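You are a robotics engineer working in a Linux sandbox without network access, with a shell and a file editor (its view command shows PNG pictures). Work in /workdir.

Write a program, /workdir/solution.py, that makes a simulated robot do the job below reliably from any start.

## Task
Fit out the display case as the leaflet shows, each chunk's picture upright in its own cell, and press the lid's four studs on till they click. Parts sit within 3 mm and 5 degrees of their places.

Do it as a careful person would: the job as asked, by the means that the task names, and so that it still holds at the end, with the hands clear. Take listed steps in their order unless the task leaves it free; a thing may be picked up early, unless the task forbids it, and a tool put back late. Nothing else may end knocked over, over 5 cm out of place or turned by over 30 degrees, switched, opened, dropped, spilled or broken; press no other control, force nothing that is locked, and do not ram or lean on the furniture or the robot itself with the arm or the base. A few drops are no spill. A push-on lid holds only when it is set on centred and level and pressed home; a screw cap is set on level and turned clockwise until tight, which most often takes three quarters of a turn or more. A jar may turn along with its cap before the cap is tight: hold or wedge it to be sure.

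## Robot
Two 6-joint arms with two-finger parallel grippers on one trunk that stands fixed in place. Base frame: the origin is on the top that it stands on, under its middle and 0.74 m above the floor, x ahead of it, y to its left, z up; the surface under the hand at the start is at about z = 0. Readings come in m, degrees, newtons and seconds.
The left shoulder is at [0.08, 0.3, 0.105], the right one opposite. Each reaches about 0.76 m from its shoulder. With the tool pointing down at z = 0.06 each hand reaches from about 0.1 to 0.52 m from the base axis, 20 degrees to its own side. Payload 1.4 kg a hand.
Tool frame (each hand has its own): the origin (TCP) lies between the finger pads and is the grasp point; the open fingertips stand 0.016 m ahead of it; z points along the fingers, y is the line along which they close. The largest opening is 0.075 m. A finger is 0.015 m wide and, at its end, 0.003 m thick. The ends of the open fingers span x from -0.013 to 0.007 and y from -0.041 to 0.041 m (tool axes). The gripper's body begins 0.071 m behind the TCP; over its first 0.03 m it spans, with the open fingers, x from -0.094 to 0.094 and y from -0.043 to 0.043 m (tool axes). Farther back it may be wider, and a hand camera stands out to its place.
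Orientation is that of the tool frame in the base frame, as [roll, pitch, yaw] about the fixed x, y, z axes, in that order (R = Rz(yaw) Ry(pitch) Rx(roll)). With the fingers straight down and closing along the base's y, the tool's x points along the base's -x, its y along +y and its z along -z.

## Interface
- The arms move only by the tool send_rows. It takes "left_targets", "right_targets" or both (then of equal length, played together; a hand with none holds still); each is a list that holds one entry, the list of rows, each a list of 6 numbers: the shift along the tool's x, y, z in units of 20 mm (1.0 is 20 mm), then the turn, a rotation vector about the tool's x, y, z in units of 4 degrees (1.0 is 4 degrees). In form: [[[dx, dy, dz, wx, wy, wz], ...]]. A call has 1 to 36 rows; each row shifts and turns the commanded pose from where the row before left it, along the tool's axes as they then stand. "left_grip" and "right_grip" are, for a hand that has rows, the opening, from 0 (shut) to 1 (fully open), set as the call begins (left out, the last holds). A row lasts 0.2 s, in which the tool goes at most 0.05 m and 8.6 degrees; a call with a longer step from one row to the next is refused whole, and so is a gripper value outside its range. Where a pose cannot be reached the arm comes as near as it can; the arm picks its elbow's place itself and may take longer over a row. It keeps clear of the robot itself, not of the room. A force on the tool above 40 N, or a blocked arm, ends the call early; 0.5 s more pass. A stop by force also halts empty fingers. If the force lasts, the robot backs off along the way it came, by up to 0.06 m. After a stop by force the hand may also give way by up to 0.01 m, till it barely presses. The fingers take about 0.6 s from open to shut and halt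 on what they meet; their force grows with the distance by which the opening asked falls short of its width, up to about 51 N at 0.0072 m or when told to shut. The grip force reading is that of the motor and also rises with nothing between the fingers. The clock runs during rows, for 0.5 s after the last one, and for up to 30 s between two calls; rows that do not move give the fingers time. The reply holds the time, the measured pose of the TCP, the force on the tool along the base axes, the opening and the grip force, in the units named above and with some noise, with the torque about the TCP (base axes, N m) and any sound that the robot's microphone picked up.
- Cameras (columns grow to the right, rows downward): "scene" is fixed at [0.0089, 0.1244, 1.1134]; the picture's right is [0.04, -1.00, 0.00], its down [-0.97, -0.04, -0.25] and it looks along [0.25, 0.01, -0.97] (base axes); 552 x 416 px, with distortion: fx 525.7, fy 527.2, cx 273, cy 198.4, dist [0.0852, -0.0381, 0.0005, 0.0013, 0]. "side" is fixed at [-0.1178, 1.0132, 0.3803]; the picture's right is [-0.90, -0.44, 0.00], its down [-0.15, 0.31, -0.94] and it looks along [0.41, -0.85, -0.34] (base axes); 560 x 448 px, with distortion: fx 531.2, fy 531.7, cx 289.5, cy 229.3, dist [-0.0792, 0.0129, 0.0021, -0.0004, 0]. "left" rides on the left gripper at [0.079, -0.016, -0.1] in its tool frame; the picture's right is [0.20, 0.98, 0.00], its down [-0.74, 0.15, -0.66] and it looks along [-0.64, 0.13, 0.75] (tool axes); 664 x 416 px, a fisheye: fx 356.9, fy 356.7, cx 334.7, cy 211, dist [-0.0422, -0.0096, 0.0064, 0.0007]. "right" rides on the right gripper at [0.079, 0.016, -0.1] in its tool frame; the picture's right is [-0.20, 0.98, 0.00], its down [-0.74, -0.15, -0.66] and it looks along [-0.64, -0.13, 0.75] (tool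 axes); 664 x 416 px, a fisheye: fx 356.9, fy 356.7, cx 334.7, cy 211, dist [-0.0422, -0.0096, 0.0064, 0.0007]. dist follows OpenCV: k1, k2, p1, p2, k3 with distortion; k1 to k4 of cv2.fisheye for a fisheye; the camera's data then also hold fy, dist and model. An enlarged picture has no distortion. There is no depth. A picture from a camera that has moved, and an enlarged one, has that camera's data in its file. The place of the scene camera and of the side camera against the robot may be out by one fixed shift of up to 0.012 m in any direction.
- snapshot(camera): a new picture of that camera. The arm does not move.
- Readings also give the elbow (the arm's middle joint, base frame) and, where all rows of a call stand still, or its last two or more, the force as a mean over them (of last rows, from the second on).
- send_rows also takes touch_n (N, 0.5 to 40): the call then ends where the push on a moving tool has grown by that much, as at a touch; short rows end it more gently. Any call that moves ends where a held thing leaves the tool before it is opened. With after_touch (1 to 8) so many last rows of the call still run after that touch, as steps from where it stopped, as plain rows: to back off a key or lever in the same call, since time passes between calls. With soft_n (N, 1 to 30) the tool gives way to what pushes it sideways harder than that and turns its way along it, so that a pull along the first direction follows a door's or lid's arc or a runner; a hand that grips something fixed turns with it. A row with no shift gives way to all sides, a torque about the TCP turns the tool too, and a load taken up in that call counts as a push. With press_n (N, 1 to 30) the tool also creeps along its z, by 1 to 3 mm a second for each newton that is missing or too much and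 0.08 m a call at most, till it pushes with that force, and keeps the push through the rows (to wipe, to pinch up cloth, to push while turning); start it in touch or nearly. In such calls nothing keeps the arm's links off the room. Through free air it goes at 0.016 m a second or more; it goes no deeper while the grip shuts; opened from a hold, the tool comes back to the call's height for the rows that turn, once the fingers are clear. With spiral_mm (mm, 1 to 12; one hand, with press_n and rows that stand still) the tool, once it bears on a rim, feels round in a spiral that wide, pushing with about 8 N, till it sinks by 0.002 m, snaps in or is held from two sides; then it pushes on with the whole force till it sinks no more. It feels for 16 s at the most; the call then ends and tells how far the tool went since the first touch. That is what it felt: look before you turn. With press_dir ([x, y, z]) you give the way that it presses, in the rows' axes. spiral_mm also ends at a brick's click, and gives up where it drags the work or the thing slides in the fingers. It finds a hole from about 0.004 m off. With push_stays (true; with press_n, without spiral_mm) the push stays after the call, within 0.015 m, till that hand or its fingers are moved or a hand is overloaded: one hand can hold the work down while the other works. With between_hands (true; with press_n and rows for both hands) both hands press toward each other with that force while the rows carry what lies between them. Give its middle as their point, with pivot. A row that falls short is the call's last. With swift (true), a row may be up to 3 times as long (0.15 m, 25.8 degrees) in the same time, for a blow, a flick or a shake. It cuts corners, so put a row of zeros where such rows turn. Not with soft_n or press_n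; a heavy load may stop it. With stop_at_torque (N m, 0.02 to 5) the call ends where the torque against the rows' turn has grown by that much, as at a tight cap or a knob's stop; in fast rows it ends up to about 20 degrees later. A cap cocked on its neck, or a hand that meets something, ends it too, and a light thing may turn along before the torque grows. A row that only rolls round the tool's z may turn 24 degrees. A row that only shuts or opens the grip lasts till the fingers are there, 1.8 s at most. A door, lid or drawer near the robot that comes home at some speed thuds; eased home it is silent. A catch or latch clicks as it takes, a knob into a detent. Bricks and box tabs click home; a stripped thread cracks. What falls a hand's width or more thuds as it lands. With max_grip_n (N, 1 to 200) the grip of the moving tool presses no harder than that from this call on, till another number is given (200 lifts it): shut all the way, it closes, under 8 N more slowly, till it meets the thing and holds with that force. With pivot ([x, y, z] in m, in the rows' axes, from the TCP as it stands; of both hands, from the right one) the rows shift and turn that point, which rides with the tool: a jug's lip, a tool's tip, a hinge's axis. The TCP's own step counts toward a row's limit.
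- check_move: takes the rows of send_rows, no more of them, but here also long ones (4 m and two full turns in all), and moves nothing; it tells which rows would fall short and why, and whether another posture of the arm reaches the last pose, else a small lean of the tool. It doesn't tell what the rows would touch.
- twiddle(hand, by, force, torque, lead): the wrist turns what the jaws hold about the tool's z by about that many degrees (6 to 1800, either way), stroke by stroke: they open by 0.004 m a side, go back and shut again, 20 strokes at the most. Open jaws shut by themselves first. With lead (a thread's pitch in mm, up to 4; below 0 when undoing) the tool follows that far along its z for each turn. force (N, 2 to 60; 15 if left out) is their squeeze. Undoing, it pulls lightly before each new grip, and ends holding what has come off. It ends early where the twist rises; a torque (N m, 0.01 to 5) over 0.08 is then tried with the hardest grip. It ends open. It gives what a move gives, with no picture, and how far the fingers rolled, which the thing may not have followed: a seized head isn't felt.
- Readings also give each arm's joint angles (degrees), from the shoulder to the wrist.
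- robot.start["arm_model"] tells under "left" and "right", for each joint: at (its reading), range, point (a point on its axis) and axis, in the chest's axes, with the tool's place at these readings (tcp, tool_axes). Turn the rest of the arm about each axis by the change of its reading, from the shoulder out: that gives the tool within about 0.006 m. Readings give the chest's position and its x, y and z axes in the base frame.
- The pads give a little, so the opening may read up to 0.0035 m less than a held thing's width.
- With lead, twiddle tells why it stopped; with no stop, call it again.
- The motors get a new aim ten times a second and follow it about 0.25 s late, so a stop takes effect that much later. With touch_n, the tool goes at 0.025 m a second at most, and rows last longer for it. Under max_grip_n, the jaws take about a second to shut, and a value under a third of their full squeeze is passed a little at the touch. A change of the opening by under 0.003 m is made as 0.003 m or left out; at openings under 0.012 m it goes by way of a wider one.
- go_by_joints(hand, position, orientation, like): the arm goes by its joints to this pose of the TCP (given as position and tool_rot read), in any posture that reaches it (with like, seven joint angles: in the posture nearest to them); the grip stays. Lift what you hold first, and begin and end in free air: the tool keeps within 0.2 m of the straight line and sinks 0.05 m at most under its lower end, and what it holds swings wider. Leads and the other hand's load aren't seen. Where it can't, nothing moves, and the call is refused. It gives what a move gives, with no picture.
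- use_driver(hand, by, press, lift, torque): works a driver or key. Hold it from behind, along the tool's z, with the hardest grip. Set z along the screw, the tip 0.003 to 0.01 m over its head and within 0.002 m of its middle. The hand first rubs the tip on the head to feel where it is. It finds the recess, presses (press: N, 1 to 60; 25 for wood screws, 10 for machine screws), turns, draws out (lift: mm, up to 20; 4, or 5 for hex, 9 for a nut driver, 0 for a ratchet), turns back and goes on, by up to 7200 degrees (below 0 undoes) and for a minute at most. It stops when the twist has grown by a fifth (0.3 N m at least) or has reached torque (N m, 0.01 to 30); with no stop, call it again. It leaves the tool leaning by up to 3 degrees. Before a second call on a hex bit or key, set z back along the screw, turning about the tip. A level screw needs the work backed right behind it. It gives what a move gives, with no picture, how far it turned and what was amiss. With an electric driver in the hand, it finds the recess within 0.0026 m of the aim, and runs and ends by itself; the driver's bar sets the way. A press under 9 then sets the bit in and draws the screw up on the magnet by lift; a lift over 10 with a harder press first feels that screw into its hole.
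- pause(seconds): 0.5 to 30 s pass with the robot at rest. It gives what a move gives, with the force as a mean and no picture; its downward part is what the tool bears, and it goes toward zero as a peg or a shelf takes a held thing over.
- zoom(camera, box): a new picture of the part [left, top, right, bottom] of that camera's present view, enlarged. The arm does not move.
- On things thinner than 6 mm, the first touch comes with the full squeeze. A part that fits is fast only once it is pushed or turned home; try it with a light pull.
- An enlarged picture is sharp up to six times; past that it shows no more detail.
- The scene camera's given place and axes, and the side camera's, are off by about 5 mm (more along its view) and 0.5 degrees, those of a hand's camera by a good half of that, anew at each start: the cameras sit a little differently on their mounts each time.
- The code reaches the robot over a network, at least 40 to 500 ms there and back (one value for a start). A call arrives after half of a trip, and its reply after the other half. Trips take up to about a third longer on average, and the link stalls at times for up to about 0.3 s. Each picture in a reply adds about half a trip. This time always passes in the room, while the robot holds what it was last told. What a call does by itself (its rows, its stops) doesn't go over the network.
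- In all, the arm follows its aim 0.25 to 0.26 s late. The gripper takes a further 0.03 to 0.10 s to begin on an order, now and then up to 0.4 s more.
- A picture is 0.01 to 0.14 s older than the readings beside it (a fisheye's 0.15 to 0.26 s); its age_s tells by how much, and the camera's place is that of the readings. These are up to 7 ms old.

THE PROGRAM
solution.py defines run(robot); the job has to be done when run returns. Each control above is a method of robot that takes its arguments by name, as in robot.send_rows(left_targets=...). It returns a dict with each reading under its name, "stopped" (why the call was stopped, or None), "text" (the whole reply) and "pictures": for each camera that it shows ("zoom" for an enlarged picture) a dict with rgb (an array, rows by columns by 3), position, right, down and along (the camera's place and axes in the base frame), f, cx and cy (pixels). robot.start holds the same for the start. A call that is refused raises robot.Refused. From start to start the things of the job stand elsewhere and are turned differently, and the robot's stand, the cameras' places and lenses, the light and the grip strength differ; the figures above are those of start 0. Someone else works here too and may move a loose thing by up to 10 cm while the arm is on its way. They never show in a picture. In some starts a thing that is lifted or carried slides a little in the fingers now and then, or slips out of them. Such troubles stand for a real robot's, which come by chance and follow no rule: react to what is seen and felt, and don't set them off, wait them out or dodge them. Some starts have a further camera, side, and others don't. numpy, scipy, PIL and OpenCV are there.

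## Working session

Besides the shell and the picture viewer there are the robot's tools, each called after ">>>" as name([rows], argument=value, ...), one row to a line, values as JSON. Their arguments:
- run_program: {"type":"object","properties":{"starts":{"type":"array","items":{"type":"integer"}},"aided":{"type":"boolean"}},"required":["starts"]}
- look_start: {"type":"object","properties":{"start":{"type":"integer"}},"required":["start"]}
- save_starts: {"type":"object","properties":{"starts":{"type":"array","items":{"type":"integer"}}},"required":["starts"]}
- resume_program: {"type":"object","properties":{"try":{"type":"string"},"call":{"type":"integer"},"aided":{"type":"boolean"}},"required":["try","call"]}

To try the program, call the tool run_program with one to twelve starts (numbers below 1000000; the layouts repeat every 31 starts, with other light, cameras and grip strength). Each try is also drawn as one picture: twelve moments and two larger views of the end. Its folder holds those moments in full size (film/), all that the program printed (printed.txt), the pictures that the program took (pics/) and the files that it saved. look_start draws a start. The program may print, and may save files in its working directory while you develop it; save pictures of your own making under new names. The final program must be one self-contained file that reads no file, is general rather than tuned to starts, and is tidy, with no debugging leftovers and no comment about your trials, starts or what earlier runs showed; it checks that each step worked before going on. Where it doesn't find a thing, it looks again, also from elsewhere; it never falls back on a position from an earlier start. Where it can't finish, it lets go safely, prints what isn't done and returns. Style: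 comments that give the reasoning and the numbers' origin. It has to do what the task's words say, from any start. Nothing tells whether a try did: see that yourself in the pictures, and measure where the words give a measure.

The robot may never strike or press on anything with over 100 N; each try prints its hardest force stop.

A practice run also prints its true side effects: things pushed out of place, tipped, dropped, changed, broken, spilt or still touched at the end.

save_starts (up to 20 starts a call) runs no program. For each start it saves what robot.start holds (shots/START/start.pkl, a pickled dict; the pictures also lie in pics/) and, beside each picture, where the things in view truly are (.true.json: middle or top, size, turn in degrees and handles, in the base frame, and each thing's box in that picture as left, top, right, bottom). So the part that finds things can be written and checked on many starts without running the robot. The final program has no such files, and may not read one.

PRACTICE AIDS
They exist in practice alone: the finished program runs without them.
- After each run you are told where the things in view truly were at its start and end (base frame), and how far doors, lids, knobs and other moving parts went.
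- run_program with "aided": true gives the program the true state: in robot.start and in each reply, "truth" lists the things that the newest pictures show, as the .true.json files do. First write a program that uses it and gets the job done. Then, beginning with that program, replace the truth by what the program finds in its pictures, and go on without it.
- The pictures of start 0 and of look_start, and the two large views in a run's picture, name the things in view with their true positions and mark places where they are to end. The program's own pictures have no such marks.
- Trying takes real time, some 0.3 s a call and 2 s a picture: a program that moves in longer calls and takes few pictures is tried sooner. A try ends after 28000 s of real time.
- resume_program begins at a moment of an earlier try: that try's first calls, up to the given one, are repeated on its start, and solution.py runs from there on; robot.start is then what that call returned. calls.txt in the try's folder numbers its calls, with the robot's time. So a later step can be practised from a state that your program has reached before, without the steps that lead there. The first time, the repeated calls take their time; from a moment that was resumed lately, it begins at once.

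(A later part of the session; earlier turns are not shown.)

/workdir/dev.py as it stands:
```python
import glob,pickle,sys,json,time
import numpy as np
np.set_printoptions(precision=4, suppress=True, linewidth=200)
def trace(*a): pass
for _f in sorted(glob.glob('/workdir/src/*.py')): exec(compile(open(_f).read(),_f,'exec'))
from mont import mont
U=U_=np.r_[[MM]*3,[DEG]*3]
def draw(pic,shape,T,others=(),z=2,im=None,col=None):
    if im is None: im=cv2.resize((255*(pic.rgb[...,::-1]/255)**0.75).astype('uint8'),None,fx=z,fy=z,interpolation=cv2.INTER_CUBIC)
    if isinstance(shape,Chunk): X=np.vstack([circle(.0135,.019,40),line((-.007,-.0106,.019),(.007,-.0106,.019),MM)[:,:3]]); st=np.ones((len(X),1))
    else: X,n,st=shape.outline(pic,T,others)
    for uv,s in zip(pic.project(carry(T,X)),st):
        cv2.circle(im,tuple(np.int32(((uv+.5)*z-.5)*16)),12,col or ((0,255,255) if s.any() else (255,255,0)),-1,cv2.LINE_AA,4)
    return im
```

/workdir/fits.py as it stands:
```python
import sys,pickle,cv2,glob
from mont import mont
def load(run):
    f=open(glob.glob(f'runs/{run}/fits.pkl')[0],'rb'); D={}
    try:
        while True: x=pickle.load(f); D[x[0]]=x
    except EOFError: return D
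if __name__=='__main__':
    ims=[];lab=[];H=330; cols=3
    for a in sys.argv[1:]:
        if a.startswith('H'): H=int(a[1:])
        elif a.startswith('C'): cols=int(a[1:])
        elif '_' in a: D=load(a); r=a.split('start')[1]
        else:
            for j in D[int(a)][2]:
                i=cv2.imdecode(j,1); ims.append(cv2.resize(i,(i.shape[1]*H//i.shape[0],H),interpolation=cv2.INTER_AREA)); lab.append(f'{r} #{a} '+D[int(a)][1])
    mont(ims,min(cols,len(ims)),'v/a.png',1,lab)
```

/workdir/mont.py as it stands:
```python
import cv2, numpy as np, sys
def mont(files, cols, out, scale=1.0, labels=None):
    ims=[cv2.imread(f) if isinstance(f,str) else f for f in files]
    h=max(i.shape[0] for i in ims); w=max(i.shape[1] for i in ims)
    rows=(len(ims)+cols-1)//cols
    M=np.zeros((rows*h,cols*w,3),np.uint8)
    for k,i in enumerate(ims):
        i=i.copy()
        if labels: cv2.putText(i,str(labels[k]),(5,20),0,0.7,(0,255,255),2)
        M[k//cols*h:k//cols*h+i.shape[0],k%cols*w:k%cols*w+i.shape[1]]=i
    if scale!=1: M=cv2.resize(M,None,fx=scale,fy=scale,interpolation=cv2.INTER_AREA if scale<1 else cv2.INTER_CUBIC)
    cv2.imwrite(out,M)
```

```bash
cd /workdir && cat src/80_parts.py; cat c1.py
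```

```text
# ---------------------------------------------------------------- the parts and the ways to hold them

HALF_TURN = standing(0, 0, np.pi)
BOTH_WAYS = [(0, 0), (180, 0)]


def grip_set(yaws, tilts, tip_height, contact=(-0.5, 10.5), offsets=(0,)):
    """Tool poses over the spot where a part lies, and a cost for each; yaws are (degrees, cost) pairs. The hand only ever
    tilts about the line along which it closes, so the pads stay upright. The pads' point contact (x, z in mm) lies over
    the part's middle, or by an offset nearer the camera; the fingers' lowest corner is at tip_height."""
    grips, costs = [], []
    for (yaw, cost), tilt, offset in itertools.product(yaws, tilts, offsets):
        R = about(1, np.pi - tilt * DEG)
        lowest = min((R @ [x, 0, 15.5])[2] for x in (FINGER_EDGE, -5.5))
        place = np.array([-offset - (R @ [contact[0], 0, contact[1]])[0], 0, tip_height - lowest]) * MM
        grips.append(standing(0, 0, yaw * DEG) @ pose(place, R))
        costs.append(cost + (tilt / 22) ** 2 + abs(abs(offset) - abs(offsets[0])) / 50)
    return np.array(grips), np.array(costs)


def taking_over(held, grips):
    """The cost of each of these grips, on a part that the other hand holds with the grip held, for being near that hand."""
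    balls = hand_balls("left", 0.03)
    points = balls[:, :3] @ grips[:, :3, :3].transpose(0, 2, 1) + grips[:, None, :3, 3]
    room = (hand_shape(0.044).clearance(held, points) - balls[:, 3]).min(1)
    return np.where(room > 8 * MM, 2 * np.maximum(1 - room / 0.03, 0), np.inf)


class Lie:
    """A way in which a part may lie: turned by R and showing this shape. grips are tool poses in the part's frame,
    width is the range of what the fingers then close on, and opening what they come with."""

    def __init__(self, shape, width, opening, grips, costs, R=np.eye(3)):
        self.shape, self.width, self.opening, self.costs, self.T = shape, width, opening, costs, shape.resting(R)
        self.grips = inverse(self.T) @ grips


class Tipped(Lie):
    """A round part on its side (90 degrees) or on its head (180)."""

    def __init__(self, shape, angle, width, opening):
        R, yaws = about(1, angle * DEG), [(yaw, 0) for yaw in range(0, 360, 30 if angle == 180 else 180)]
        tip_height = carry(shape.resting(R), shape.middle)[2] / MM - 6.2
        super().__init__(shape, width, opening, *grip_set(yaws, range(-35, 56, 5), tip_height, (1, 12.5)), R)

    def rolled(self, grip):
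        """The hand can tilt over by 75 degrees without meeting the table; let go so, the part topples on to its next face."""
        ways = [self.shape.resting(self.T[:3, :3] @ turn(angle * DEG * grip[:3, 1])) for angle in (-75, 75)]
        return min(ways, key=lambda T: 2 * lean_of(T) - lean_of(T @ grip))

    def can_roll(self, grip):
        T = self.rolled(grip) @ grip
        return -36 < np.arctan2(-T[2, 0], -T[2, 2]) / DEG < 51


class Part(Thing):
    """A thing to be fitted. seats are its allowed poses on its site, the case or a pin; depth is how far it goes straight
    down into them. gives tells how far closing fingers may shift it (mm) and turn it about each axis (degrees)."""

    symmetric, gives, tolerance = True, (1.0, 0.7, 0.7, 1.0), np.array([6, 6, 9]) * MM

    def __init__(self, name, site, seat):
        super().__init__(site.belief, name, self.upright.shape)
        self.site, self.seat, self.lie, self.fitted, self.clicked = site, seat, self.upright, False, False

    @property
    def seats(self):
        return [self.seat, self.seat @ HALF_TURN][:1 + self.symmetric]

    def homes(self):
        return [self.site.T @ self.seat] * self.handled

    def settle_in(self, planned):
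        """Closing fingers draw a part to their middle and may turn it a little."""
        self.local = shifted(self.local, [0, -carry(self.local, self.shape.middle)[1], 0])
        self.loosen(self.gives[0] * MM, np.array(self.gives[1:]) * DEG)

    def correct(self, change):
        turns = not isinstance(self.shape, Turned)      # a round part's turn is mine to choose
        super().correct(change * [1, 1, 1, 1, 1, turns])


def divider_lies(shape, tip_height, offset, flat_shape, flat_offsets):
    """A divider is held by its faces. When it lies flat it can only be taken by its edges, beside its notches."""
    by_faces = grip_set(BOTH_WAYS, range(-30, 36, 5), tip_height, offsets=[offset])
    by_edges = grip_set(BOTH_WAYS, range(-20, 21, 10), 0.6, (0.7, 13), np.outer(flat_offsets, [1, -1]).ravel())
    return Lie(shape, (3 * MM, 8 * MM), 0.02, *by_faces), Lie(flat_shape, (0.025, 0.031), 0.044, *by_edges, about(0, np.pi / 2))


class Divider(Part):
    depth, enough, pitch, vague, yaws = 0.036, 0.45, 3 * MM, 2, np.arange(0, 180, 3) * DEG

    def __init__(self, name, case, seat, rack, groove):
        super().__init__(name, case, seat)
        self.rack, self.groove, self.reach = rack, groove, self.shape.high[0] + 0.015
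        self.reset(rack, groove, spread([1.0 * MM, 0.3 * MM, 0.3 * MM], [1.0 * DEG, 0.1 * DEG, 0.2 * DEG]))

    def homes(self):
        return super().homes() + [self.rack.T @ self.groove]

    def slats(self, picture, area, half_width, level):
        stencil = functools.partial(slat_stencil, self.shape.high[0] / MM, half_width)
        return sweep(picture, stencil, level, self.reach, self.pitch, self.yaws, area)

    def guesses(self, picture, area):
        return self.slats(picture, area, 4, DIVIDER_HEIGHT)

    def fallen_spots(self, picture, area):
        return self.slats(picture, area, 13, 6 * MM)

    def lies_at(self, spot):
        return [(spot @ way @ self.flat.T, self.flat, 2 * DEG) for way in (np.eye(4), HALF_TURN)]

    def settle_in(self, planned):
        super().settle_in(planned)
        if self.lie is self.upright:        # its faces lie on the pads
            self.assume(self.parent, planned, [0.1, 0.3 * MM, 0.1], [0.5 * DEG, 1.0, 0.3 * DEG])
        else:
            self.loosen(0, [4 * DEG, DEG, DEG])


class LongDivider(Divider):
    # Held between the middle notch and the next.
    upright, flat = divider_lies(LONG_DIVIDER, 12, -18, LONG_FLAT, (22, 48, 92, 120))


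class ShortDivider(Divider):
    # Held off its middle, so that the fingers end up beside the long divider.
    upright, flat = divider_lies(SHORT_DIVIDER, 14, 27, SHORT_FLAT, (30, 15, 52))


class RoundPart(Part):
    def fallen_spots(self, picture, area):
        return Thing.guesses(self, picture, area)

    def lies_at(self, spot):
        return [(spot, self.upright, 1.0), (spot @ self.on_head.T, self.on_head, 1.0)] + [
            (spot @ standing(0, 0, yaw * DEG) @ self.on_side.T, self.on_side, 15 * DEG) for yaw in range(0, 360, 45)]


class ChunkPart(RoundPart):
    stencil, level, reach, pitch, enough, symmetric = staticmethod(chunk_stencil), 0.01, 0.027, 3 * MM, 0.45, False
    depth, gives, tolerance = 0.036, (1.5, 1.5, 1.5, 7.0), np.array([1.9, 1.9, 5]) * MM
    on_side, on_head = (Tipped(LUMP, angle, (0.025, 0.039), 0.054) for angle in (90, 180))
    favour = 1.0        # if its picture shows, that settles it

    def __init__(self, colour, case, seat):
        # Its flattest sides are those above and below the picture.
        grips = grip_set(BOTH_WAYS + [(90, 0.5), (270, 0.5)], range(-30, 51, 5), 4, (-2.5, 8))
        self.upright = Lie(Chunk(colour), (0.025, 0.039), 0.052, *grips)
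        super().__init__(f"{colour} chunk", case, seat)

    def guesses(self, picture, area):
        return [standing(*picture.on_level(uv, CHUNK_HEIGHT)[:2], yaw)
                for _, colour, uv, yaw in chunks_in(picture, *area.ravel()) if colour == self.upright.shape.colour]

    def fallen_spots(self, picture, area):
        """Among other things it is no lump on the mat, but its picture may show."""
        near = inverse(picture.T) @ standing(*self.T[:2, 3])
        T, _ = self.upright.shape.search(picture, near, 0.13, np.arange(0, 360, 12) * DEG)
        return [picture.T @ T] + super().fallen_spots(picture, area)

    def confirm(self, picture):
        """On its side, its outline is the same either way round; the end that faces the camera is painted or not."""
        if self.lie is self.on_side:
            near_end = CHUNK_HEIGHT * ((inverse(self.T) @ picture.T)[2, 3] > CHUNK_HEIGHT / 2)
            tints = tint(picture.sample(picture.pixel(carry(self.T, level_grid(8, MM, near_end)))))
            if (length(tints.std((0, 1))) > 0.18) != (near_end > 0):
                self.rest_at(self.T @ pose(CHUNK_HEIGHT * UP, about(0, np.pi)), 3 * MM, 5 * DEG)


class LidPart(Part):
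    stencil, level, reach, pitch, enough, depth = staticmethod(brass_stencil), 0.0135, 0.024, 2 * MM, 0.4, 0.03
    upright = Lie(LID, (0.017, 0.024), 0.04, *grip_set([(yaw, 0) for yaw in range(0, 360, 30)], range(-10, 41, 5), 7))

    def guesses(self, picture, area):
        for knob in super().guesses(picture, area):
            yaw, haze = lid_yaw(picture, knob[:3, 3])
            if haze > 0.2:
                yield knob @ standing(0, 0, yaw)

    fallen_spots = guesses

    def lies_at(self, spot):
        return [(spot, self.upright, 3 * DEG)]


class Stud(RoundPart):
    stencil, level, reach, pitch, enough, depth = staticmethod(brass_stencil), 0.008, 0.024, 2 * MM, 0.45, 0.02
    upright = Lie(STUD, (0.012, 0.018), 0.032, *grip_set([(yaw, 0) for yaw in range(0, 360, 15)], range(-30, 56, 5), 4))
    on_side, on_head = (Tipped(STUD, angle, (0.012, 0.018), 0.032) for angle in (90, 180))

    @property
    def seats(self):
        return [self.seat @ standing(0, 0, yaw * DEG) for yaw in range(0, 360, 15)]


from dev import *
import fits as F,os
def pic_of(run,n):
    f=sorted([x for x in glob.glob(f'runs/{run}/pics/*.json') if '/000_' not in x and 'true' not in x],key=lambda x:int(x.split('/')[-1].split('_')[0]))[n]; d=json.load(open(f)); d['rgb']=cv2.imread(f[:-4]+'png')[...,::-1]; return Picture(d)
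def samples(colour,per=4,held=False):
    out=[]
    for run in sorted(os.listdir('runs')):
        if run[:3] not in('027','028') or (run=='028_start15' and colour=='yellow'): continue
        if run not in CACHE: CACHE[run]=[(x[0],x[1],x[3],x[5],x[7],x[8]) for x in F.load(run).values() if 'chunk' in x[1]]
        S={x[2][0]:x for x in CACHE[run] if x[1].startswith(colour) and x[2][0]>=0 and x[5]>.6 and length(x[3][:3,3])<.26}
        for x in list(S.values())[:per]: out.append((run,x[2][0],x[3],x[4]))
    return out
CACHE=pickle.load(open('/tmp/cc.pkl','rb')) if os.path.exists('/tmp/cc.pkl') else {}
if __name__=='__main__':
  rows=[[],[]]; AV={}
  for colour in CHUNKS:
    G=level_grid(75,.2*MM,CHUNK_HEIGHT); A=[]
    for run,n,T,_ in samples(colour):
        if length(T[:3,3])>.175: continue
        p=pic_of(run,n); A.append(np.log(p.sample(p.project(carry(T,G)))+10))
    a=np.exp(np.mean(A,0))-10; AV[colour]=a; c=Chunk(colour); m=np.exp(c.drawing(G,c.blur_in(p,pose((0,0,.15)))))-10
    for r,i in zip(rows,(a*1.2,m)): r.append(cv2.resize(np.clip(i[::-1,:,::-1],0,255).astype('uint8'),(250,250)))
  pickle.dump(CACHE,open('/tmp/cc.pkl','wb')); pickle.dump(AV,open('/tmp/av.pkl','wb'))
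  cv2.imwrite('v/a.png',np.vstack([np.hstack(r) for r in rows]))
```

```bash
cd /workdir && cat src/70_room.py
```

```text
# ---------------------------------------------------------------- the room: looking, and keeping clear

class Thing(Frame):
    """A thing on the table. How it is searched for: stencil, the height and reach of that, the grid's
    pitch, the turns to try, and the share of its outline that must show for it to count as seen."""

    stencil, level, reach, pitch, yaws, enough = None, 0.0, 0.2, 5 * MM, (0.0,), 0.55
    vague = 1.2         # how far off the stencil's best place may be, in pitches
    least = 20          # with fewer edge points, a find may be a stretch of some other thing
    lie = upright = None
    favour = 0.05       # the lead in that share that it is given for being upright
    handled = False     # once it has been handled, it may lie in any way and on anything

    def __init__(self, belief, name, shape):
        super().__init__(belief, belief, np.eye(4), np.eye(6))
        self.name, self.shape, self.known, self.in_doubt = name, shape, False, False

    def rest_at(self, T, shift, angle, lie=None):
        """Believe it to rest at about T. If that is on the mat, its height and lean are certain."""
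        if lie:
            self.lie, self.shape = lie, lie.shape
        height, lean = 0.2 * MM, 0.001
        if carry(T, self.shape.corners)[:, 2].min() > MM or np.abs(T[2, :3]).max() < np.cos(DEG):
            across = np.sqrt(self.shape.radius ** 2 - (self.shape.high - self.shape.middle) ** 2)
            height, lean = 5 * MM, np.minimum(8 * MM / across, (3 if self.lie is self.upright else 10) * DEG)
        self.reset(self.belief, T, in_own_axes(T, spread([shift, shift, height], [0, 0, angle])) + spread(0, lean))

    def guesses(self, picture, area):
        return sweep(picture, self.stencil, self.level, self.reach, self.pitch, self.yaws, area)

    def homes(self):
        """Poses in or on other things where it may have stayed."""
        return []

    def confirm(self, picture):
        """Settle what its outline leaves open."""

    def surroundings(self):
        return self.T[:2, 3] + np.array([[-1], [1]]) * (0.15 + self.reach)


class Case(Thing):
    stencil, level, yaws, least = staticmethod(case_stencil), RIM, np.arange(0, 180, 4) * DEG, 120
    enough = 0.5

    def guesses(self, picture, area):
        """From above it looks the same either way round, so its front is taken to face as it did."""
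        return [T if T[:3, 0] @ self.T[:3, 0] > 0 else T @ HALF_TURN for T in super().guesses(picture, area)]


class Rack(Thing):
    stencil, level, pitch, yaws, enough = staticmethod(rack_stencil), 0.0325, 4 * MM, np.arange(0, 360, 5) * DEG, 0.5
    least = 60

    def guesses(self, picture, area):
        """But for the long divider's ends, it looks the same the other way round."""
        for T in super().guesses(picture, area):
            yield from (T, T @ standing(0, RACK_SEATS[3][1, 3], np.pi))


class Pin(Thing):
    least = 10


class Leaflet(Thing):
    stencil, reach, yaws, enough, vague = staticmethod(leaflet_stencil), 0.25, np.arange(-40, 41, 2) * DEG, 0.7, 4

    def guesses(self, picture, area):
        """The foot of the back wall looks much the same, but has no mat beyond its ends."""
        back = mat_bounds(picture)[1, 0]
        return [T for T in super().guesses(picture, area) if T[0, 3] < back - 0.05]


# The robot's own fixed parts: each arm's foot plate with the space over it that the robot refuses
# to enter, each arm's column, and the camera mast between them.
FIXTURES = [(Shape([(box((-40, 40), (-102, 102), (0, 4)), HIDING), (box((-27, 27), (-95, 95), (0, 45)), HIDING),
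                    (np.vstack([circle(0.036, z, 12) for z in (0, 0.06)]), HIDING),
                    (np.vstack([circle(0.056, z, 12) for z in (0.06, 0.145)]), HIDING)]), standing(*base[:2]))
            for base in BASES.values()]
FIXTURES += [(Shape([(np.vstack([circle(0.052, z, 12) for z in (0, 0.06)]), HIDING)]), np.eye(4))]
MAST = Shape([(box((-250, 35), (-32, 32), (0, 800)), HIDING)]), np.eye(4)       # it leans back within this
FOLDED = np.array([-55, 146, 25, 0, 0]) * DEG       # all joints but the swing: low and short, so it hides little


def lookouts():
    """Postures from which a hand's camera overlooks the table, either aslant or straight down."""
    postures = []
    for reach in 0.18, 0.27, 0.36:
        q = joints_for("left", pose(BASES["left"] + [reach, 0, 0.03], about(1, np.pi)))
        for swing, wrist in itertools.product(range(-130, 131, 13), [(0, 0), (0, 90), (0, -90), (-30, 90), (30, -90)]):
            postures.append(np.r_[swing * DEG, q[1:4], np.radians(wrist)])
    return np.array(postures)


LOOKOUTS = lookouts()


class Room:
    def __init__(self, robot):
        self.robot, self.belief = robot, Belief()
        self.arms = [Arm(robot, side, self.belief) for side in BASES]
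        self.lenses = {name: Picture(robot.start["pictures"][name], name) for name in ("scene", *BASES)}
        self.cameras = {arm.side: arm.camera for arm in self.arms}
        self.cameras["scene"] = Frame(self.belief, self.belief, self.lenses["scene"].T, spread([0.007, 0.007, 0.01], 0.6 * DEG))
        self.things, self.mat = [], None

    # ---- pictures

    def picture(self, camera, box=None):
        if box is None:
            result = Picture(self.robot.snapshot(camera=camera)["pictures"][camera], camera)
        else:
            result = Picture(self.robot.zoom(camera=camera, box=[int(v) for v in box])["pictures"]["zoom"], camera)
        result.T = self.cameras[camera].T
        trace("picture", result)
        return result

    def close_up(self, camera, points):
        """A picture enlarged to these points of the room, as far as they are in view."""
        lens = self.lenses[camera]
        uv = lens.project(carry(inverse(self.cameras[camera].T), points)).reshape(-1, 2)
        size = np.array([lens.width, lens.height])
        low, high = np.clip(uv.min(0) - 12, 0, size), np.clip(uv.max(0) + 12, 0, size)
        return self.picture(camera, np.r_[low, high] if (high - low > 20).all() else None)

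    def sharp_scene(self):
        whole = self.picture("scene")
        size = np.array([whole.width, whole.height])
        boxes = [np.r_[np.maximum(size * cell // 3 - 6, 0), np.minimum(size * (cell + 1) // 3 + 6, size)]
                 for cell in np.array(list(np.ndindex(3, 3)))]
        return mosaic(whole, [self.picture("scene", box) for box in boxes])

    def calibrate_camera(self, arm):
        """Find how a hand's camera sits from where it sees the open fingers."""
        guess, J = self.belief.between(arm.camera, arm)
        fit = fit_edges(self.lenses[arm.side], FingerOutline(arm.gap), guess, J @ self.belief.cov @ J.T)
        if fit.share > 0.4:
            self.belief.learn(J, fit, spread(0.15 * MM, 0.15 * DEG))

    # ---- measuring and finding

    def solids(self, without=(), arms=()):
        return (FIXTURES + [(thing.shape, thing.T) for thing in self.things if thing.known and thing not in without] +
                [solid for arm in arms for solid in arm.solids()])

    def hidden(self, camera, points, solids):
        view = inverse(self.cameras[camera].T)
        X = carry(view, points)
        return cast([(shape, view @ T) for shape, T in solids], unit(X))[0] < np.linalg.norm(X, axis=1)

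    def hand_of(self, frame):
        while frame is not self.belief and frame not in self.arms:
            frame = frame.parent
        return frame

    def fit(self, thing, picture, cov):
        """Fit a thing about where it is believed to be. What stands or rides with it shifts along with it."""
        view = inverse(self.cameras[picture.camera].T)
        guess = view @ thing.T
        along = [other for other in self.things
                 if other.known and other is not thing and self.hand_of(other) is self.hand_of(thing)]
        fixed = [(shape, view @ T) for shape, T in self.solids(along + [thing], self.arms * picture.shows_arms)]
        along = [(other.shape, inverse(thing.T) @ other.T) for other in along]
        fit = thing.shape.fit(picture, guess, cov + spread(0.05 * MM, 0.02 * DEG),
                              lambda T: fixed + [(shape, T @ offset) for shape, offset in along])
        trace("fit", thing, [picture], guess, cov, fit, fixed + [(shape, fit.T @ offset) for shape, offset in along])
        return fit

    def doubt(self, thing, fit, picture):
        """The error that a fit has however good it looks. Blur and my sizes misplace an edge a little,
        which in a small thing makes a large error of distance and tilt."""
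        eye = inverse(fit.T)[:3, 3] - thing.shape.middle
        share = 0.001 + (0.05 * MM + thing.shape.smear * length(eye) / picture.focal[0]) / thing.shape.high[0]
        return spread(0.1 * MM, share * np.array([2, 2, 0.5])) + np.pad(np.outer(eye, eye) * share ** 2, (0, 3))

    def measure(self, thing, picture, *slacks):
        """Refine a thing's pose from a picture; False if it is not seen. It may have moved by the first slack or,
        if that gives no good fit, by the next; the arm may then also be further off than was thought."""
        camera, tried = self.cameras[picture.camera], []
        _, J = self.belief.between(camera, thing)
        arms = [arm for arm in self.arms if (arm is camera.parent) != (arm is self.hand_of(thing))]
        astray = sum(J[:, arm.span][:, :6] @ J[:, arm.span][:, :6].T for arm in arms)
        for k, slack in enumerate(slacks):
            fit = self.fit(thing, picture, 2 * J @ self.belief.cov @ J.T + slack + astray * ((0.2 + 0.6 * k) * DEG) ** 2)
            tried.append((fit.share * (fit.count >= thing.least / 2) - 0.07 * k, k, fit))
            if max(tried)[0] > thing.enough + 0.2:
                break
        share, k, fit = max(tried)
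        if share < thing.enough:
            return False
        doubt = self.doubt(thing, fit, picture)
        self.belief.loosen(thing, slacks[k])
        for arm, angle in itertools.product(arms, (0.1, 0.2, 0.3, 0.5)):
            if self.belief.surprise(J, fit, doubt) > 3.5:
                trace("surprise", self.belief.surprise(J, fit, doubt))
                arm.loosen(angle * DEG)
        trace("measured", self, thing, camera, fit, doubt)
        self.belief.learn(J, fit, doubt)
        return True

    def let_down(self, thing, shape, T):
        """The pose in which a thing of this shape, let down level from over T, comes to rest on what is under it."""
        middle, level = carry(T, shape.middle) * [1, 1, 0], np.arange(0, 0.06, 0.5 * MM)
        foot = (shape.spread_points(0.85) - shape.middle) @ T[:3, :3].T * [1, 1, 0]
        columns, heights = middle + foot[:, None] + level[:, None] * UP, np.zeros(len(foot))
        for other, place in self.solids([thing])[len(FIXTURES):]:
            heights = np.maximum(heights, (level * (other.clearance(place, columns) <= 0)).max(1))
        steepest = 0.6 if shape.radius > 0.05 else 0
        *slope, height = linprog([0, 0, 1], -(foot + UP), -heights, bounds=[(-steepest, steepest)] * 2 + [(0, 1)]).x
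        return pose(middle + height * UP, turn(np.arctan([slope[1], -slope[0], 0]))) @ shifted(T, -middle)

    def rests(self, thing, shape, T, eye):
        """A thing that seems to lie on the mat at T may also lie nearer to the eye, on top of something."""
        sight, rests = eye - carry(T, shape.middle), [T]
        for height in 0, RIM:
            for _ in range(2):
                rest = self.let_down(thing, shape, shifted(T, sight * [1, 1, 0] * height / sight[2]))
                height = (carry(rest, shape.middle) - carry(T, shape.middle))[2]
            if all(np.abs(rest - earlier).max() > 0.006 for earlier in rests):
                rests.append(rest)
        core, others = shape.spread_points(0.6), self.solids([thing])[len(FIXTURES):]
        return [rest for rest in rests if all(other.clearance(place, carry(rest, core)).min() > -MM for other, place in others)]

    def on_mat(self, T):
        return ((T[:2, 3] > self.mat[0]) & (T[:2, 3] < self.mat[1] + 0.03)).all()

    def guesses(self, thing, picture, area):
        """Where a picture may show a thing: each time a picture to judge by, a pose, a lie and how vague the turn is."""

        def enlarged(T):
            if not thing.handled or picture.camera != "scene":
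                return picture
            return self.close_up("scene", carry(T, thing.shape.corners)[:, None] + box((-30, 30), (-30, 30), (0, 20)))

        def best(count, spots, others):         # leaving out what is just a detail of one of the others
            behind = ((T, picture.on_level(picture.pixel([T[:3, 3] + thing.level * UP]), 5 * MM)) for T in spots)
            return itertools.islice((T for T, point in behind if self.on_mat(T) and not self.hidden(picture.camera, point, others)[0]), count)

        narrow, small = np.ptp(thing.shape.corners[:, 1]) < 0.05, thing.shape.radius < 0.05
        others = self.solids([thing], self.arms * picture.shows_arms)
        for T in [*thing.homes(), *best(2 if thing.handled else 6, thing.guesses(picture, area), others if narrow else [])]:
            yield enlarged(T), T, thing.upright, 3 * DEG
        if thing.handled:
            parts = self.solids([other for other in self.things if other is thing or not other.lie], self.arms)
            for spot in best(3, thing.fallen_spots(picture, area), parts if small else []):
                view = enlarged(spot)
                for T, lie, vague in thing.lies_at(spot):
                    yield from ((view, rest, lie, vague) for rest in self.rests(thing, lie.shape, T, picture.T[:3, 3]))

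    def choose(self, thing, guesses):
        """Believe a thing to lie as in that of these guesses which fits its picture best; False if none fits."""
        before, tried = (thing.parent, thing.local, thing.lie, thing.shape, self.belief.cov.copy()), []
        for picture, guess, lie, vague in guesses:
            camera = self.cameras[picture.camera]
            thing.rest_at(guess, 0.1, 1.0, lie)
            G, J = self.belief.between(camera, thing)
            ray = unit(inverse(G)[:3, 3])       # the guess tells the direction in which it lies, and its turn
            told = np.pad(np.eye(3) - np.outer(ray, ray), (0, 3)) / (thing.vague * thing.pitch) ** 2
            told[3:, 3:] = np.outer(guess[2, :3], guess[2, :3]) / vague ** 2
            fit = self.fit(thing, picture, np.linalg.inv(np.linalg.inv(J @ self.belief.cov @ J.T) + told))
            if fit.share >= thing.enough and fit.count >= thing.least and self.on_mat(camera.T @ fit.T):
                merit = fit.count / (fit.count / fit.share + 2 * thing.least * thing.handled)      # a few points prove little
                tried.append((merit + thing.favour * (lie is thing.upright), len(tried), picture, guess, lie, J, fit))
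            else:
                tried.append((0, len(tried)))
            if len(tried) % 2 == 0 and max(tried)[0] > thing.enough + thing.favour + 0.15 and not thing.handled:
                break
        if not tried or not max(tried)[0]:
            thing.parent, thing.local, thing.lie, thing.shape, self.belief.cov = before
            return False
        _, _, picture, guess, lie, J, fit = max(tried)
        thing.rest_at(guess, 0.1, 1.0, lie)
        self.belief.learn(J, fit, self.doubt(thing, fit, picture))
        thing.known, thing.in_doubt, picture.T = True, thing.handled, camera.T
        thing.confirm(picture)
        trace("found", self, thing)
        return True

    def find(self, thing, picture, area=TABLE):
        """Search a picture for a thing that lies somewhere on the table."""
        picture.T = self.cameras[picture.camera].T
        return self.choose(thing, list(self.guesses(thing, picture, area)))

    # ---- keeping clear

    def clearance(self, arm, q, gap, load=None, without=(), beside=None):
        """For each row of joint angles, the least distance of the arm from anything else. load is (thing, its pose
        in the hand); the things in without do not count; beside lists solids to go by instead of the other arm's."""
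        balls = hand_balls(arm.side, gap)
        if load:
            thing, held = load
            points = np.vstack([thing.shape.corners[::1 + len(thing.shape.corners) // 24], thing.shape.edges[::5, :3]])
            balls = np.vstack([balls, np.c_[carry(held, points), np.zeros(len(points))]])
            without = [*without, thing]
        T = tool_pose(arm.side, q)
        hand = balls[:, :3] @ T[:, :3, :3].transpose(0, 2, 1) + T[:, None, :3, 3]
        limbs, thickness = limb_balls(arm.side, q)
        points, radii = np.concatenate([hand, limbs[:, 2:]], 1), np.r_[balls[:, 3], thickness[2:]]
        # The table, and the walls that stand along the mat's far and right edges.
        room = np.minimum(points[..., 2], np.minimum(self.mat[1, 0] - points[..., 0], points[..., 1] - self.mat[0, 1]) - 0.01)
        for shape, place in [MAST] + self.solids(without) + (self.other(arm).solids() if beside is None else beside):
            room = np.minimum(room, shape.clearance(place, points) - shape.berth)
        own = np.linalg.norm(hand[:, :, None] - limbs[:, None, :4], axis=3) - thickness[:4] - balls[:, 3:]
        return np.minimum((room - radii).min(1), own.min((1, 2)) - 0.01)

    def route(self, arm, goal, gap):
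        """A clear path of joint angles: straight if that will do, else by the shortest detour among many tried."""
        load = arm.load and (arm.load, arm.load.local)
        start, rng = arm.joints, np.random.default_rng(0)
        ends = self.clearance(arm, np.array([start, goal]), gap, load)
        lifted = joints_for(arm.side, tool_pose(arm.side, np.array([start, goal])) + pose(0.04 * UP) - np.eye(4))
        routes = [[], list(lifted), [np.r_[start[0], FOLDED]], [np.r_[goal[0], FOLDED]],
                  [np.r_[start[0], FOLDED], np.r_[goal[0], FOLDED]]]
        for size in np.linspace(0.1, 0.9, 120):
            corners = start + np.outer(np.sort(rng.random(2)), goal - start)
            routes.append(corners + rng.standard_normal(6) * size * [0.4, 0.6, 0.6, 0.6, 0, 0.6])
            corners[:, 1:4] = LOOKOUTS[rng.integers(len(LOOKOUTS)), 1:4]        # drawn in, with the hand hanging down
            routes.append(corners + rng.standard_normal((2, 6)) * size * [0.2, 0.1, 0.1, 0.1, 0, 1.0])
        routes = [np.array([start, *corners, goal]) for corners in routes
                  if all(((q > LOWEST + 0.04) & (q < HIGHEST - 0.04)).all() and q[2] > 0.5 for q in corners)]
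        for corners in sorted(routes, key=lambda r: np.linalg.norm(np.diff(r, axis=0), axis=1).sum()):
            path = np.vstack([np.linspace(a, b, int(np.abs(b - a).max() / (3 * DEG)) + 3) for a, b in zip(corners, corners[1:])])
            # Two centimetres of room, but near either end no more than there is at that end.
            from_ends = np.abs(path[:, None] - [start, goal]).max(2)
            needed = np.minimum(0.02, (ends - 2 * MM + 0.03 * from_ends).min(1))
            if (self.clearance(arm, path, gap, load) >= needed).all():
                return path
        arm.shunned.append(goal)
        raise Setback(f"no clear way for the {arm.side} arm")

    def other(self, arm):
        return self.arms[arm is self.arms[0]]

    def make_way(self, arm, goal):
        """Have the other arm folded away, well clear of where this one is to go."""
        other, there = self.other(arm), arm.solids(goal)
        folded = np.abs(other.q[1:] - FOLDED).max() < 0.2
        if not other.load and (not folded or self.clearance(other, other.joints[None], other.gap, beside=there)[0] < 0.03):
            self.park(other, clear_of=there)

    def may_go(self, arm, *poses):
        self.make_way(arm, joints_for(arm.side, poses[0]))
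        return arm.allows(*poses)

    def travel(self, arm, goal, gap=None):
        self.make_way(arm, goal)
        arm.follow(self.route(arm, goal, max(arm.gap, gap or 0)), gap=gap)

    def park(self, arm, keep_in_view=None, clear_of=()):
        """Fold an arm away, swung to where it hides the fewest of these points from the scene camera."""
        outward = np.sign(BASES[arm.side][1])
        postures = np.array([np.r_[swing * outward * DEG, FOLDED] for swing in (10, 0, -15, 40, -35, 70, 100, 130)])
        room = self.clearance(arm, postures, arm.gap, beside=[*self.other(arm).solids(), *clear_of])
        postures = postures[room >= min(0.03, room.max())]
        if keep_in_view is not None:
            postures = sorted(postures, key=lambda q: self.hidden("scene", keep_in_view, arm.solids(q)).sum())
        for posture in postures:
            if np.abs(arm.joints - posture).max() < 0.1:
                return
            with contextlib.suppress(Setback):
                return arm.follow(self.route(arm, posture, arm.gap))
        raise Setback(f"no room to fold the {arm.side} arm")

    def look_from_elsewhere(self, points, facing=None, arms=None):
        """Bring a hand's camera to where it sees most of these points (of faces with these normals).
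        Gives its picture and which points it shows; no picture if none can be seen."""
        views = []
        for arm in arms or self.arms:
            postures = LOOKOUTS[self.clearance(arm, LOOKOUTS, arm.gap, beside=[]) > 0.025]
            hand = [(hand_shape(WIDEST), inverse(arm.camera.local))]
            for q, T in zip(postures, tool_pose(arm.side, postures) @ arm.camera.local):
                X, toward = carry(inverse(T), points), unit(T[:3, 3] - points)
                distance = np.linalg.norm(X, axis=1)
                square = (toward * (UP if facing is None else facing)).sum(1)
                shows = self.lenses[arm.side].inside(self.lenses[arm.side].project(X), 30) & (square > 0.4) & (distance < 0.42)
                shows[shows] = np.isinf(cast(hand, unit(X[shows]))[0])
                views.append(((shows * (1 + square - distance)).sum(), arm, q, shows))
        for worth, arm, q, shows in sorted(views, key=lambda view: -view[0])[:5]:
            if worth > 0:
                with contextlib.suppress(Setback):
                    self.travel(arm, q, None if arm.load else WIDEST)
                    return self.picture(arm.side), shows
        return None, None

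    def overview(self):
        """A sharp picture of the whole table, put together from two postures of the arms so that they hide little."""
        first = self.sharp_scene()
        if self.mat is None:
            self.mat = mat_bounds(first)
        arms = [solid for arm in self.arms for solid in arm.solids()]
        points, _, shows = from_above(first, 0, 0.02, self.mat)
        unseen = points[shows][self.hidden("scene", points[shows], arms)]
        for arm in self.arms:
            self.park(arm, unseen)
        second = self.sharp_scene()
        pixels = np.stack(np.meshgrid(np.arange(0, first.width, 8), np.arange(0, first.height, 8)), -1)
        ground = first.on_level(pixels.reshape(-1, 2), 0)
        covered = self.hidden("scene", ground, [solid for arm in self.arms for solid in arm.solids()])
        covered = cv2.dilate(np.float32(covered).reshape(pixels.shape[:2]), np.ones((5, 5)))
        covered *= ~self.hidden("scene", ground, arms).reshape(covered.shape)
        blend = cv2.resize(cv2.blur(covered, (3, 3)), (first.width, first.height))[..., None]
        second.rgb, second.shows_arms = second.rgb + blend * (first.rgb - second.rgb), False
        trace("overview", self, second)
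        return second
```

```bash
cd /workdir && cat src/65_arm.py src/60_belief.py
```

```text
# ---------------------------------------------------------------- moving an arm

CARRY_HEIGHT = 0.105        # of the tool: a held part then passes 2 cm or more over the case and its lid


class Setback(Exception):
    """A step did not go as planned."""


def over(T, rise):
    """Where the tool waits before it goes to T: straight up by rise, then back along its own axis."""
    back = np.maximum(CARRY_HEIGHT - T[..., 2, 3] - rise, 0.015)
    result = T.copy()
    result[..., :3, 3] += rise * UP - back[..., None] * T[..., :3, 2]
    return result


class Arm:
    """Takes true poses and sends the commands that lead there. The true joint angles are the read
    ones plus a fixed offset, a sag in step with the joint's load, and the gears' play."""

    OFFSET_SD = np.array([1.2, 1.2, 1.2, 1.5, 2.0, 2.0]) * DEG
    SAG, SAG_SD = np.array([0, 0.04, 0.3, 0.6, 0.5, 0]) * DEG, np.array([0, 0.08, 0.15, 0.3, 0.4, 0]) * DEG   # per N m
    PLAY_SD = np.array([0.12, 0.05, 0.06, 0.12, 0.16, 0.13]) * DEG
    ROW = np.repeat([0.02, 4 * DEG], 3)         # the units of send_rows

    def __init__(self, robot, side, belief):
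        self.robot, self.side, self.belief = robot, side, belief
        self.error = np.array([np.zeros(6), self.SAG, np.zeros(6)])
        belief.admit(self, np.diag(np.r_[self.OFFSET_SD, self.SAG_SD, self.PLAY_SD] ** 2))
        self.camera = Frame(belief, self, MOUNTS[side], spread([1.5 * MM, 1.5 * MM, 4 * MM], 0.35 * DEG))
        self.q, self.load, self.clicks, self.shunned = None, None, 0, []
        self.take(robot.start)
        self.command = self.reading

    def take(self, reply):
        roll, pitch, yaw = np.array(reply[self.side + "_tool_rot"]) * DEG
        self.reading = pose(reply[self.side + "_position"], about(2, yaw) @ about(1, pitch) @ about(0, roll))
        self.gap, self.reply = reply[self.side + "_finger_gap"], reply
        self.clicks += "snap" in str(reply.get("heard")) or "click" in str(reply.get("heard"))
        q = joints_for(self.side, self.reading, beyond=1.0)
        if self.q is not None:      # a joint that moves by more than its play may come to rest anywhere in it
            moved = np.abs(q - self.q)
            keep = np.exp(-0.02 - moved / (0.5 * DEG))
            self.error[2] *= keep
            drift = (0.08 * DEG) ** 2 * moved
            self.belief.loosen(self, np.diag(np.r_[drift, np.zeros(6), (1 - keep ** 2) * self.PLAY_SD ** 2]),
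                               np.r_[np.ones(12), keep])
        self.q = q

    def has_lost_load(self):
        return self.load is not None and self.gap < self.load.lie.width[0] - 2 * MM

    def loosen(self, angle):
        self.belief.loosen(self, np.diag(np.r_[np.full(6, angle ** 2), np.zeros(12)]))

    def loads(self, q):
        """Gravity's torque on each joint, less that of a middling posture; the masses are rough guesses."""
        near = q + np.vstack([np.zeros(6), 1e-5 * np.eye(6)])
        height = skeleton(self.side, near)[..., 2] @ [0.65, 1.1, 0.9, 0.4]
        height += tool_pose(self.side, near)[:, 2] @ [-0.0445, 0, -0.09, 1]
        return 9.81 * (height[0] - height[1:]) / 1e-5 - [0, 7.4, 5.6, 0, 0, 0]

    def misreading(self, q):
        return self.error[0] + self.error[1] * self.loads(q) + self.error[2]

    @property
    def joints(self):
        return self.q + self.misreading(self.q)

    @property
    def T(self):
        return tool_pose(self.side, self.joints)

    def locate(self):
        T, *near = tool_pose(self.side, self.joints + np.vstack([np.zeros(6), 1e-4 * np.eye(6)]))
        each = np.array([as_six(inverse(T) @ N) for N in near]).T / 1e-4
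        J = np.zeros((6, len(self.belief.cov)))
        J[:, self.span] = np.c_[each, each * self.loads(self.q), each]
        return T, J

    def correct(self, change):
        self.error += change.reshape(3, 6)

    def strain(self, T):
        """How near to its limits the arm is at these poses; infinite where it cannot get there."""
        q = joints_for(self.side, T) - self.error[0]
        spare = np.minimum(q - LOWEST, HIGHEST - q).min(-1)
        slack = (UPPER_ARM + FOREARM) * (1 - np.cos((q[..., 2] - FOREARM_BEND) / 2))
        cost = (np.maximum([1.2 - spare / (9 * DEG), 3 - spare / DEG, 2 - slack / 0.016], 0) ** 2).sum(0)
        for posture in self.shunned:
            cost = cost + 6 * np.exp(-np.abs(q + self.error[0] - posture).max(-1) / (5 * DEG))
        return np.where((spare > 0) & (slack > 3 * MM), cost, np.inf)

    def allows(self, *poses):
        """Ask if the robot would go to those of these poses that lie near its own body, from which it keeps
        further than I do. Shun any that it would not."""
        for T in poses:
            if min(length(T[:2, 3] - place[:2]) for place in [*BASES.values(), 0 * UP]) > 0.19:
                continue
            q = joints_for(self.side, T)
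            row = as_six(inverse(self.command) @ self.commands_for([q])[0]) / self.ROW
            if "no clear posture" in self.robot.check_move(**{self.side + "_targets": [[row.tolist()]]})["text"]:
                trace("refused", self.side, q / DEG)
                self.shunned.append(q)
                return False
        return True

    def solids(self, q=None):
        """The arm as (shape, pose) pairs, to tell what it hides and what it stands in the way of."""
        q = self.joints if q is None else q
        cube = block((-1, 1), (-1, 1), (-1, 1)) @ about(2, -q[0])
        lumps = [centre + cube * radius for centre, radius in zip(*limb_balls(self.side, q))]
        limbs = [[BASES[self.side] + 0.04 * cube, lumps[2]], lumps[3:7], lumps[6:]]
        return [(Shape([(np.vstack(limb), HIDING) for limb in limbs]), np.eye(4)),
                (hand_shape(round(self.gap, 3)), tool_pose(self.side, q))]

    def send(self, commands, gap=None, **options):
        """Run through these commanded poses, one row each. Tells why the robot stopped early, if it did."""
        if gap is not None:
            options[self.side + "_grip"] = float(np.clip(gap / WIDEST, 0, 1))
        for first in range(0, len(commands), 36):
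            poses = [self.command, *commands[first:first + 36]]
            rows = [(as_six(inverse(A) @ B) / self.ROW).tolist() for A, B in zip(poses, poses[1:])]
            self.take(self.robot.send_rows(**{self.side + "_targets": [rows]}, **options))
            self.command = poses[-1]
            trace("send", self.side, len(rows), options, self.reply)
            if self.reply["stopped"] or "press_n" in options:
                self.command = self.reading
                return self.reply["stopped"]
        return None

    def commands_for(self, path):
        return tool_pose(self.side, np.array([q - self.misreading(q) for q in path]))

    def commands_near(self, poses):
        """Commands for true poses close by, which keep the strain that the joints are under now."""
        here, *commands = self.commands_for(joints_for(self.side, np.array([self.T, *poses]), beyond=1.0))
        return [advanced(T, apart(here, self.command)) for T in commands]

    def commands_along(self, path, step, rest=2):
        """Rows along a fine path of true joint angles, easing in and out, with some still rows at the end."""
        poses = self.commands_for(path)
        lag = apart(poses[0], self.command)
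        changes = np.array([apart(A, B) for A, B in zip(poses, poses[1:])])
        effort = np.maximum(np.linalg.norm(changes[:, :3], axis=1) / step, np.linalg.norm(changes[:, 3:], axis=1) / (7 * DEG))
        effort = np.r_[0, np.cumsum(effort + 1e-9)]
        count = int(effort[-1] + 2.0)
        pace = np.minimum(np.minimum(np.arange(count) + 1, count - np.arange(count)), 2.5)
        commands = []
        for done in np.cumsum(pace) / pace.sum():
            at = np.interp(done * effort[-1], effort, np.arange(len(poses)))
            k = min(int(at), len(changes) - 1)
            commands.append(advanced(poses[k], (at - k) * changes[k] + (1 - done) * lag))
        return commands + commands[-1:] * rest

    def straight(self, *goals):
        """Joint angles along straight lines of the tool through these poses."""
        corners = [self.T, *goals]
        poses = [advanced(A, share * apart(A, B)) for A, B in zip(corners, goals) for share in np.linspace(0, 1, 6)]
        if np.isnan(joints_for(self.side, goals[-1])).any():
            raise Setback("out of reach")
        return joints_for(self.side, np.array(poses), beyond=1.0)

    def follow(self, path, step=0.04, gap=None, free=True):
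        """Go along a path that should meet nothing; free: it ends touching nothing, too."""
        stopped = self.send(self.commands_along(path, step), gap)
        short = length(apart(self.reading, self.command)[:3])
        if free or short > 0.02:
            self.command = self.reading         # from here on, steps count from where the arm came to rest
        if stopped or short > 0.02:
            self.shunned.append(path[-1])
            raise Setback(f"the {self.side} arm was held up")

    def move(self, *goals, step=0.015, gap=None, free=True):
        self.follow(self.straight(*goals), step, gap, free)

    def withdraw(self, rise):
        """Go straight up and then back along the tool; near the arm's limits, a little inward or outward too."""
        inward = unit((BASES[self.side] - self.T[:3, 3]) * [1, 1, 0])
        aside = np.array([0, 0.015, -0.015, 0.03, -0.03, 0.05])
        goals = np.array([shifted(over(self.T, rise), far * inward) for far in aside])
        self.move(shifted(self.T, rise * UP), goals[np.argmin(self.strain(goals) + 300 * np.abs(aside))], step=0.012)

    def settle(self, goal, gap=None):
        """Go to a nearby pose exactly. Friction leaves a joint up to a third of a degree off its
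        command; a shiver that dies away brings it to the middle of that band."""
        commands = self.commands_along(self.straight(goal), 0.015, rest=0)
        q = joints_for(self.side, commands[-1])
        swing = np.linspace(0.6, 0.1, 10) * (-1) ** np.arange(10) * DEG
        shiver = tool_pose(self.side, q + np.outer(swing, [1, 0.7, -1, 1, 1, 1]))
        if self.send(commands + list(shiver) + commands[-1:] * 2, gap):
            raise Setback(f"the {self.side} arm was held up")
        self.command = self.reading

    def grip(self, gap, **options):
        self.send([self.command] * 5, gap, **options)


# ---------------------------------------------------------------- what is believed about the room

class Belief:
    """One Kalman filter over all that is uncertain: the cameras' seats, the errors of the arms'
    readings and the things' poses. A picture of one thing so improves the aim at all others.
    It also serves as the room's own frame."""

    def __init__(self):
        self.cov, self.members = np.zeros((0, 0)), []

    def admit(self, member, cov):
        member.span = slice(len(self.cov), len(self.cov) + len(cov))
        self.cov = np.pad(self.cov, (0, len(cov)))
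        self.members.append(member)
        self.loosen(member, cov)

    def loosen(self, member, cov, keep=1.0):
        """Keep that share of what was known of a member, and add this much uncertainty."""
        keep = np.ones(len(cov)) * keep
        self.cov[member.span] *= keep[:, None]
        self.cov[:, member.span] *= keep
        self.cov[member.span, member.span] += cov

    def locate(self):
        return np.eye(4), np.zeros((6, len(self.cov)))

    def between(self, a, b):
        """Pose of b in the frame of a, and how it changes with the filter's state."""
        (A, Ja), (B, Jb) = a.locate(), b.locate()
        G = inverse(A) @ B
        return G, Jb - adjoint(inverse(G)) @ Ja

    def surprise(self, J, fit, floor):
        """By how many standard deviations a fit would shift the belief."""
        own = J @ self.cov @ J.T
        pull = np.linalg.solve(np.eye(6) + fit.information @ (own + floor), fit.pull)
        return np.sqrt(abs(pull @ own @ pull))

    def learn(self, J, fit, floor):
        """Take in a fit; floor is the error that the models and lenses leave however good it looks."""
        damping = np.linalg.inv(np.eye(6) + fit.information @ (J @ self.cov @ J.T + floor))
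        gain = self.cov @ J.T @ damping
        change = gain @ fit.pull
        self.cov = self.cov - gain @ fit.information @ J @ self.cov
        self.cov = (self.cov + self.cov.T) / 2
        for member in self.members:
            member.correct(change[member.span])


class Frame:
    """A roughly known pose that rides on a parent: the room, a hand or another thing."""

    def __init__(self, belief, parent, local, cov):
        self.belief, self.parent, self.local = belief, parent, local
        belief.admit(self, cov)

    @property
    def T(self):
        return self.locate()[0]

    def locate(self):
        T, J = self.parent.locate()
        J = adjoint(inverse(self.local)) @ J
        J[:, self.span] += np.eye(6)
        return T @ self.local, J

    def correct(self, change):
        self.local = self.local @ nudge(change)

    def loosen(self, shift, angle):
        self.belief.loosen(self, spread(shift, angle))

    def assume(self, frame, T, shift, angle):
        """Take it as known, to within so much, that it lies at pose T in another frame."""
        (believed, J), information = self.belief.between(frame, self), np.linalg.inv(spread(shift, angle))
        self.belief.learn(J, Fit(T, None, information, information @ as_six(inverse(believed) @ T)), 0)

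    def reset(self, parent, local, cov):
        self.parent, self.local = parent, local
        self.belief.loosen(self, cov, keep=0.0)

    def ride_on(self, parent):
        self.local, J = self.belief.between(parent, self)
        self.parent = parent
        change = np.eye(len(self.belief.cov))
        change[self.span] = J
        self.belief.cov = change @ self.belief.cov @ change.T
```

```bash
cd /workdir && grep -n "def chunks_in" -A42 src/45_find.py; cat dev.py | head -40; cat fits.py
```

```text
130:def chunks_in(picture, *area):
131-    """For each lump of the right size, the best first: how well which chunk's picture matches, where and at what turn."""
132-    chunks, found = [Chunk(colour) for colour in CHUNKS], []
133-    for lump in sweep(picture, chunk_stencil, CHUNK_HEIGHT / 2, 0.027, 3 * MM, area=np.reshape(area, (2, 2)))[:40]:
134-        matches = [chunk.search(picture, inverse(picture.T) @ lump, 0.013, np.arange(0, 360, 12) * DEG) for chunk in chunks]
135-        k = np.argmax([score for _, score in matches])
136-        T, score = matches[k]
137-        if score > 0.65:
138-            found.append((score, chunks[k].colour, picture.project(carry(T, CHUNK_HEIGHT * UP)), yaw_of(picture.T @ T)))
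139-    return sorted(found, key=lambda one: -one[0])
140-
141-
142-def lid_yaw(picture, knob):
143-    """The turn about the knob at which the sheet's outline shows the most haze, and how much that is."""
144-    points, tints, shows = from_above(picture, LID_THICKNESS, 1.5 * MM, knob[:2] + np.array([[-0.19], [0.19]]))
145-    plain = shows & (likeness(tints, TINTS[MAT] + Lid.HAZE, (0.14, 0.3, 0.7)) > 0.4)
146-    haze = np.where(plain, tints @ [0.7, 1.0, 0.3], np.nan)
147-    yaws = np.arange(180) * DEG
148-    outward = np.cross(LID.edges[:, 3:], UP)
149-
150-    def along_outline(beyond):
151-        at = (LID.edges[:, :3] + beyond * outward) @ about(2, -yaws) + knob - points[0, 0]
152-        return haze[tuple(np.moveaxis(np.rint(at[..., :2] / (1.5 * MM)).astype(int), -1, 0))]
153-
154-    steps = np.mean([along_outline(-d * MM) - along_outline(d * MM) for d in (4, 6, 8)], 0)
155-    score = np.nansum(np.clip(steps, -0.06, 0.06), 1) / (np.isfinite(steps).sum(1) + 60) / 0.06
156-    return yaws[score.argmax()], score.max()
157-
158-
159-def mat_bounds(picture):
160-    """How far the mat is seen to reach: [[least x, least y], [most x, most y]]."""
161-    points, tints, shows = from_above(picture, 0, 4 * MM)
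162-    mat = shows & (likeness(tints, TINTS[MAT], (0.06, 0.06, 0.3)) > 0.4)
163-    seen = points[cv2.morphologyEx(np.uint8(mat), cv2.MORPH_OPEN, np.ones((9, 9))) > 0][:, :2]
164-    feet = [0, -0.43]           # where its edge is hidden, it at least reaches past the right arm's foot plate
165-    return np.array([np.minimum(np.percentile(seen, 0.3, 0), feet), np.percentile(seen, 99.7, 0)])
166-
167-
import glob,pickle,sys,json,time
import numpy as np
np.set_printoptions(precision=4, suppress=True, linewidth=200)
def trace(*a): pass
for _f in sorted(glob.glob('/workdir/src/*.py')): exec(compile(open(_f).read(),_f,'exec'))
from mont import mont
U=U_=np.r_[[MM]*3,[DEG]*3]
def draw(pic,shape,T,others=(),z=2,im=None,col=None):
    if im is None: im=cv2.resize((255*(pic.rgb[...,::-1]/255)**0.75).astype('uint8'),None,fx=z,fy=z,interpolation=cv2.INTER_CUBIC)
    if isinstance(shape,Chunk): X=np.vstack([circle(.0135,.019,40),line((-.007,-.0106,.019),(.007,-.0106,.019),MM)[:,:3]]); st=np.ones((len(X),1))
    else: X,n,st=shape.outline(pic,T,others)
    for uv,s in zip(pic.project(carry(T,X)),st):
        cv2.circle(im,tuple(np.int32(((uv+.5)*z-.5)*16)),12,col or ((0,255,255) if s.any() else (255,255,0)),-1,cv2.LINE_AA,4)
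    return im
import sys,pickle,cv2,glob
from mont import mont
def load(run):
    f=open(glob.glob(f'runs/{run}/fits.pkl')[0],'rb'); D={}
    try:
        while True: x=pickle.load(f); D[x[0]]=x
    except EOFError: return D
if __name__=='__main__':
    ims=[];lab=[];H=330; cols=3
    for a in sys.argv[1:]:
        if a.startswith('H'): H=int(a[1:])
        elif a.startswith('C'): cols=int(a[1:])
        elif '_' in a: D=load(a); r=a.split('start')[1]
        else:
            for j in D[int(a)][2]:
                i=cv2.imdecode(j,1); ims.append(cv2.resize(i,(i.shape[1]*H//i.shape[0],H),interpolation=cv2.INTER_AREA)); lab.append(f'{r} #{a} '+D[int(a)][1])
    mont(ims,min(cols,len(ims)),'v/a.png',1,lab)
```

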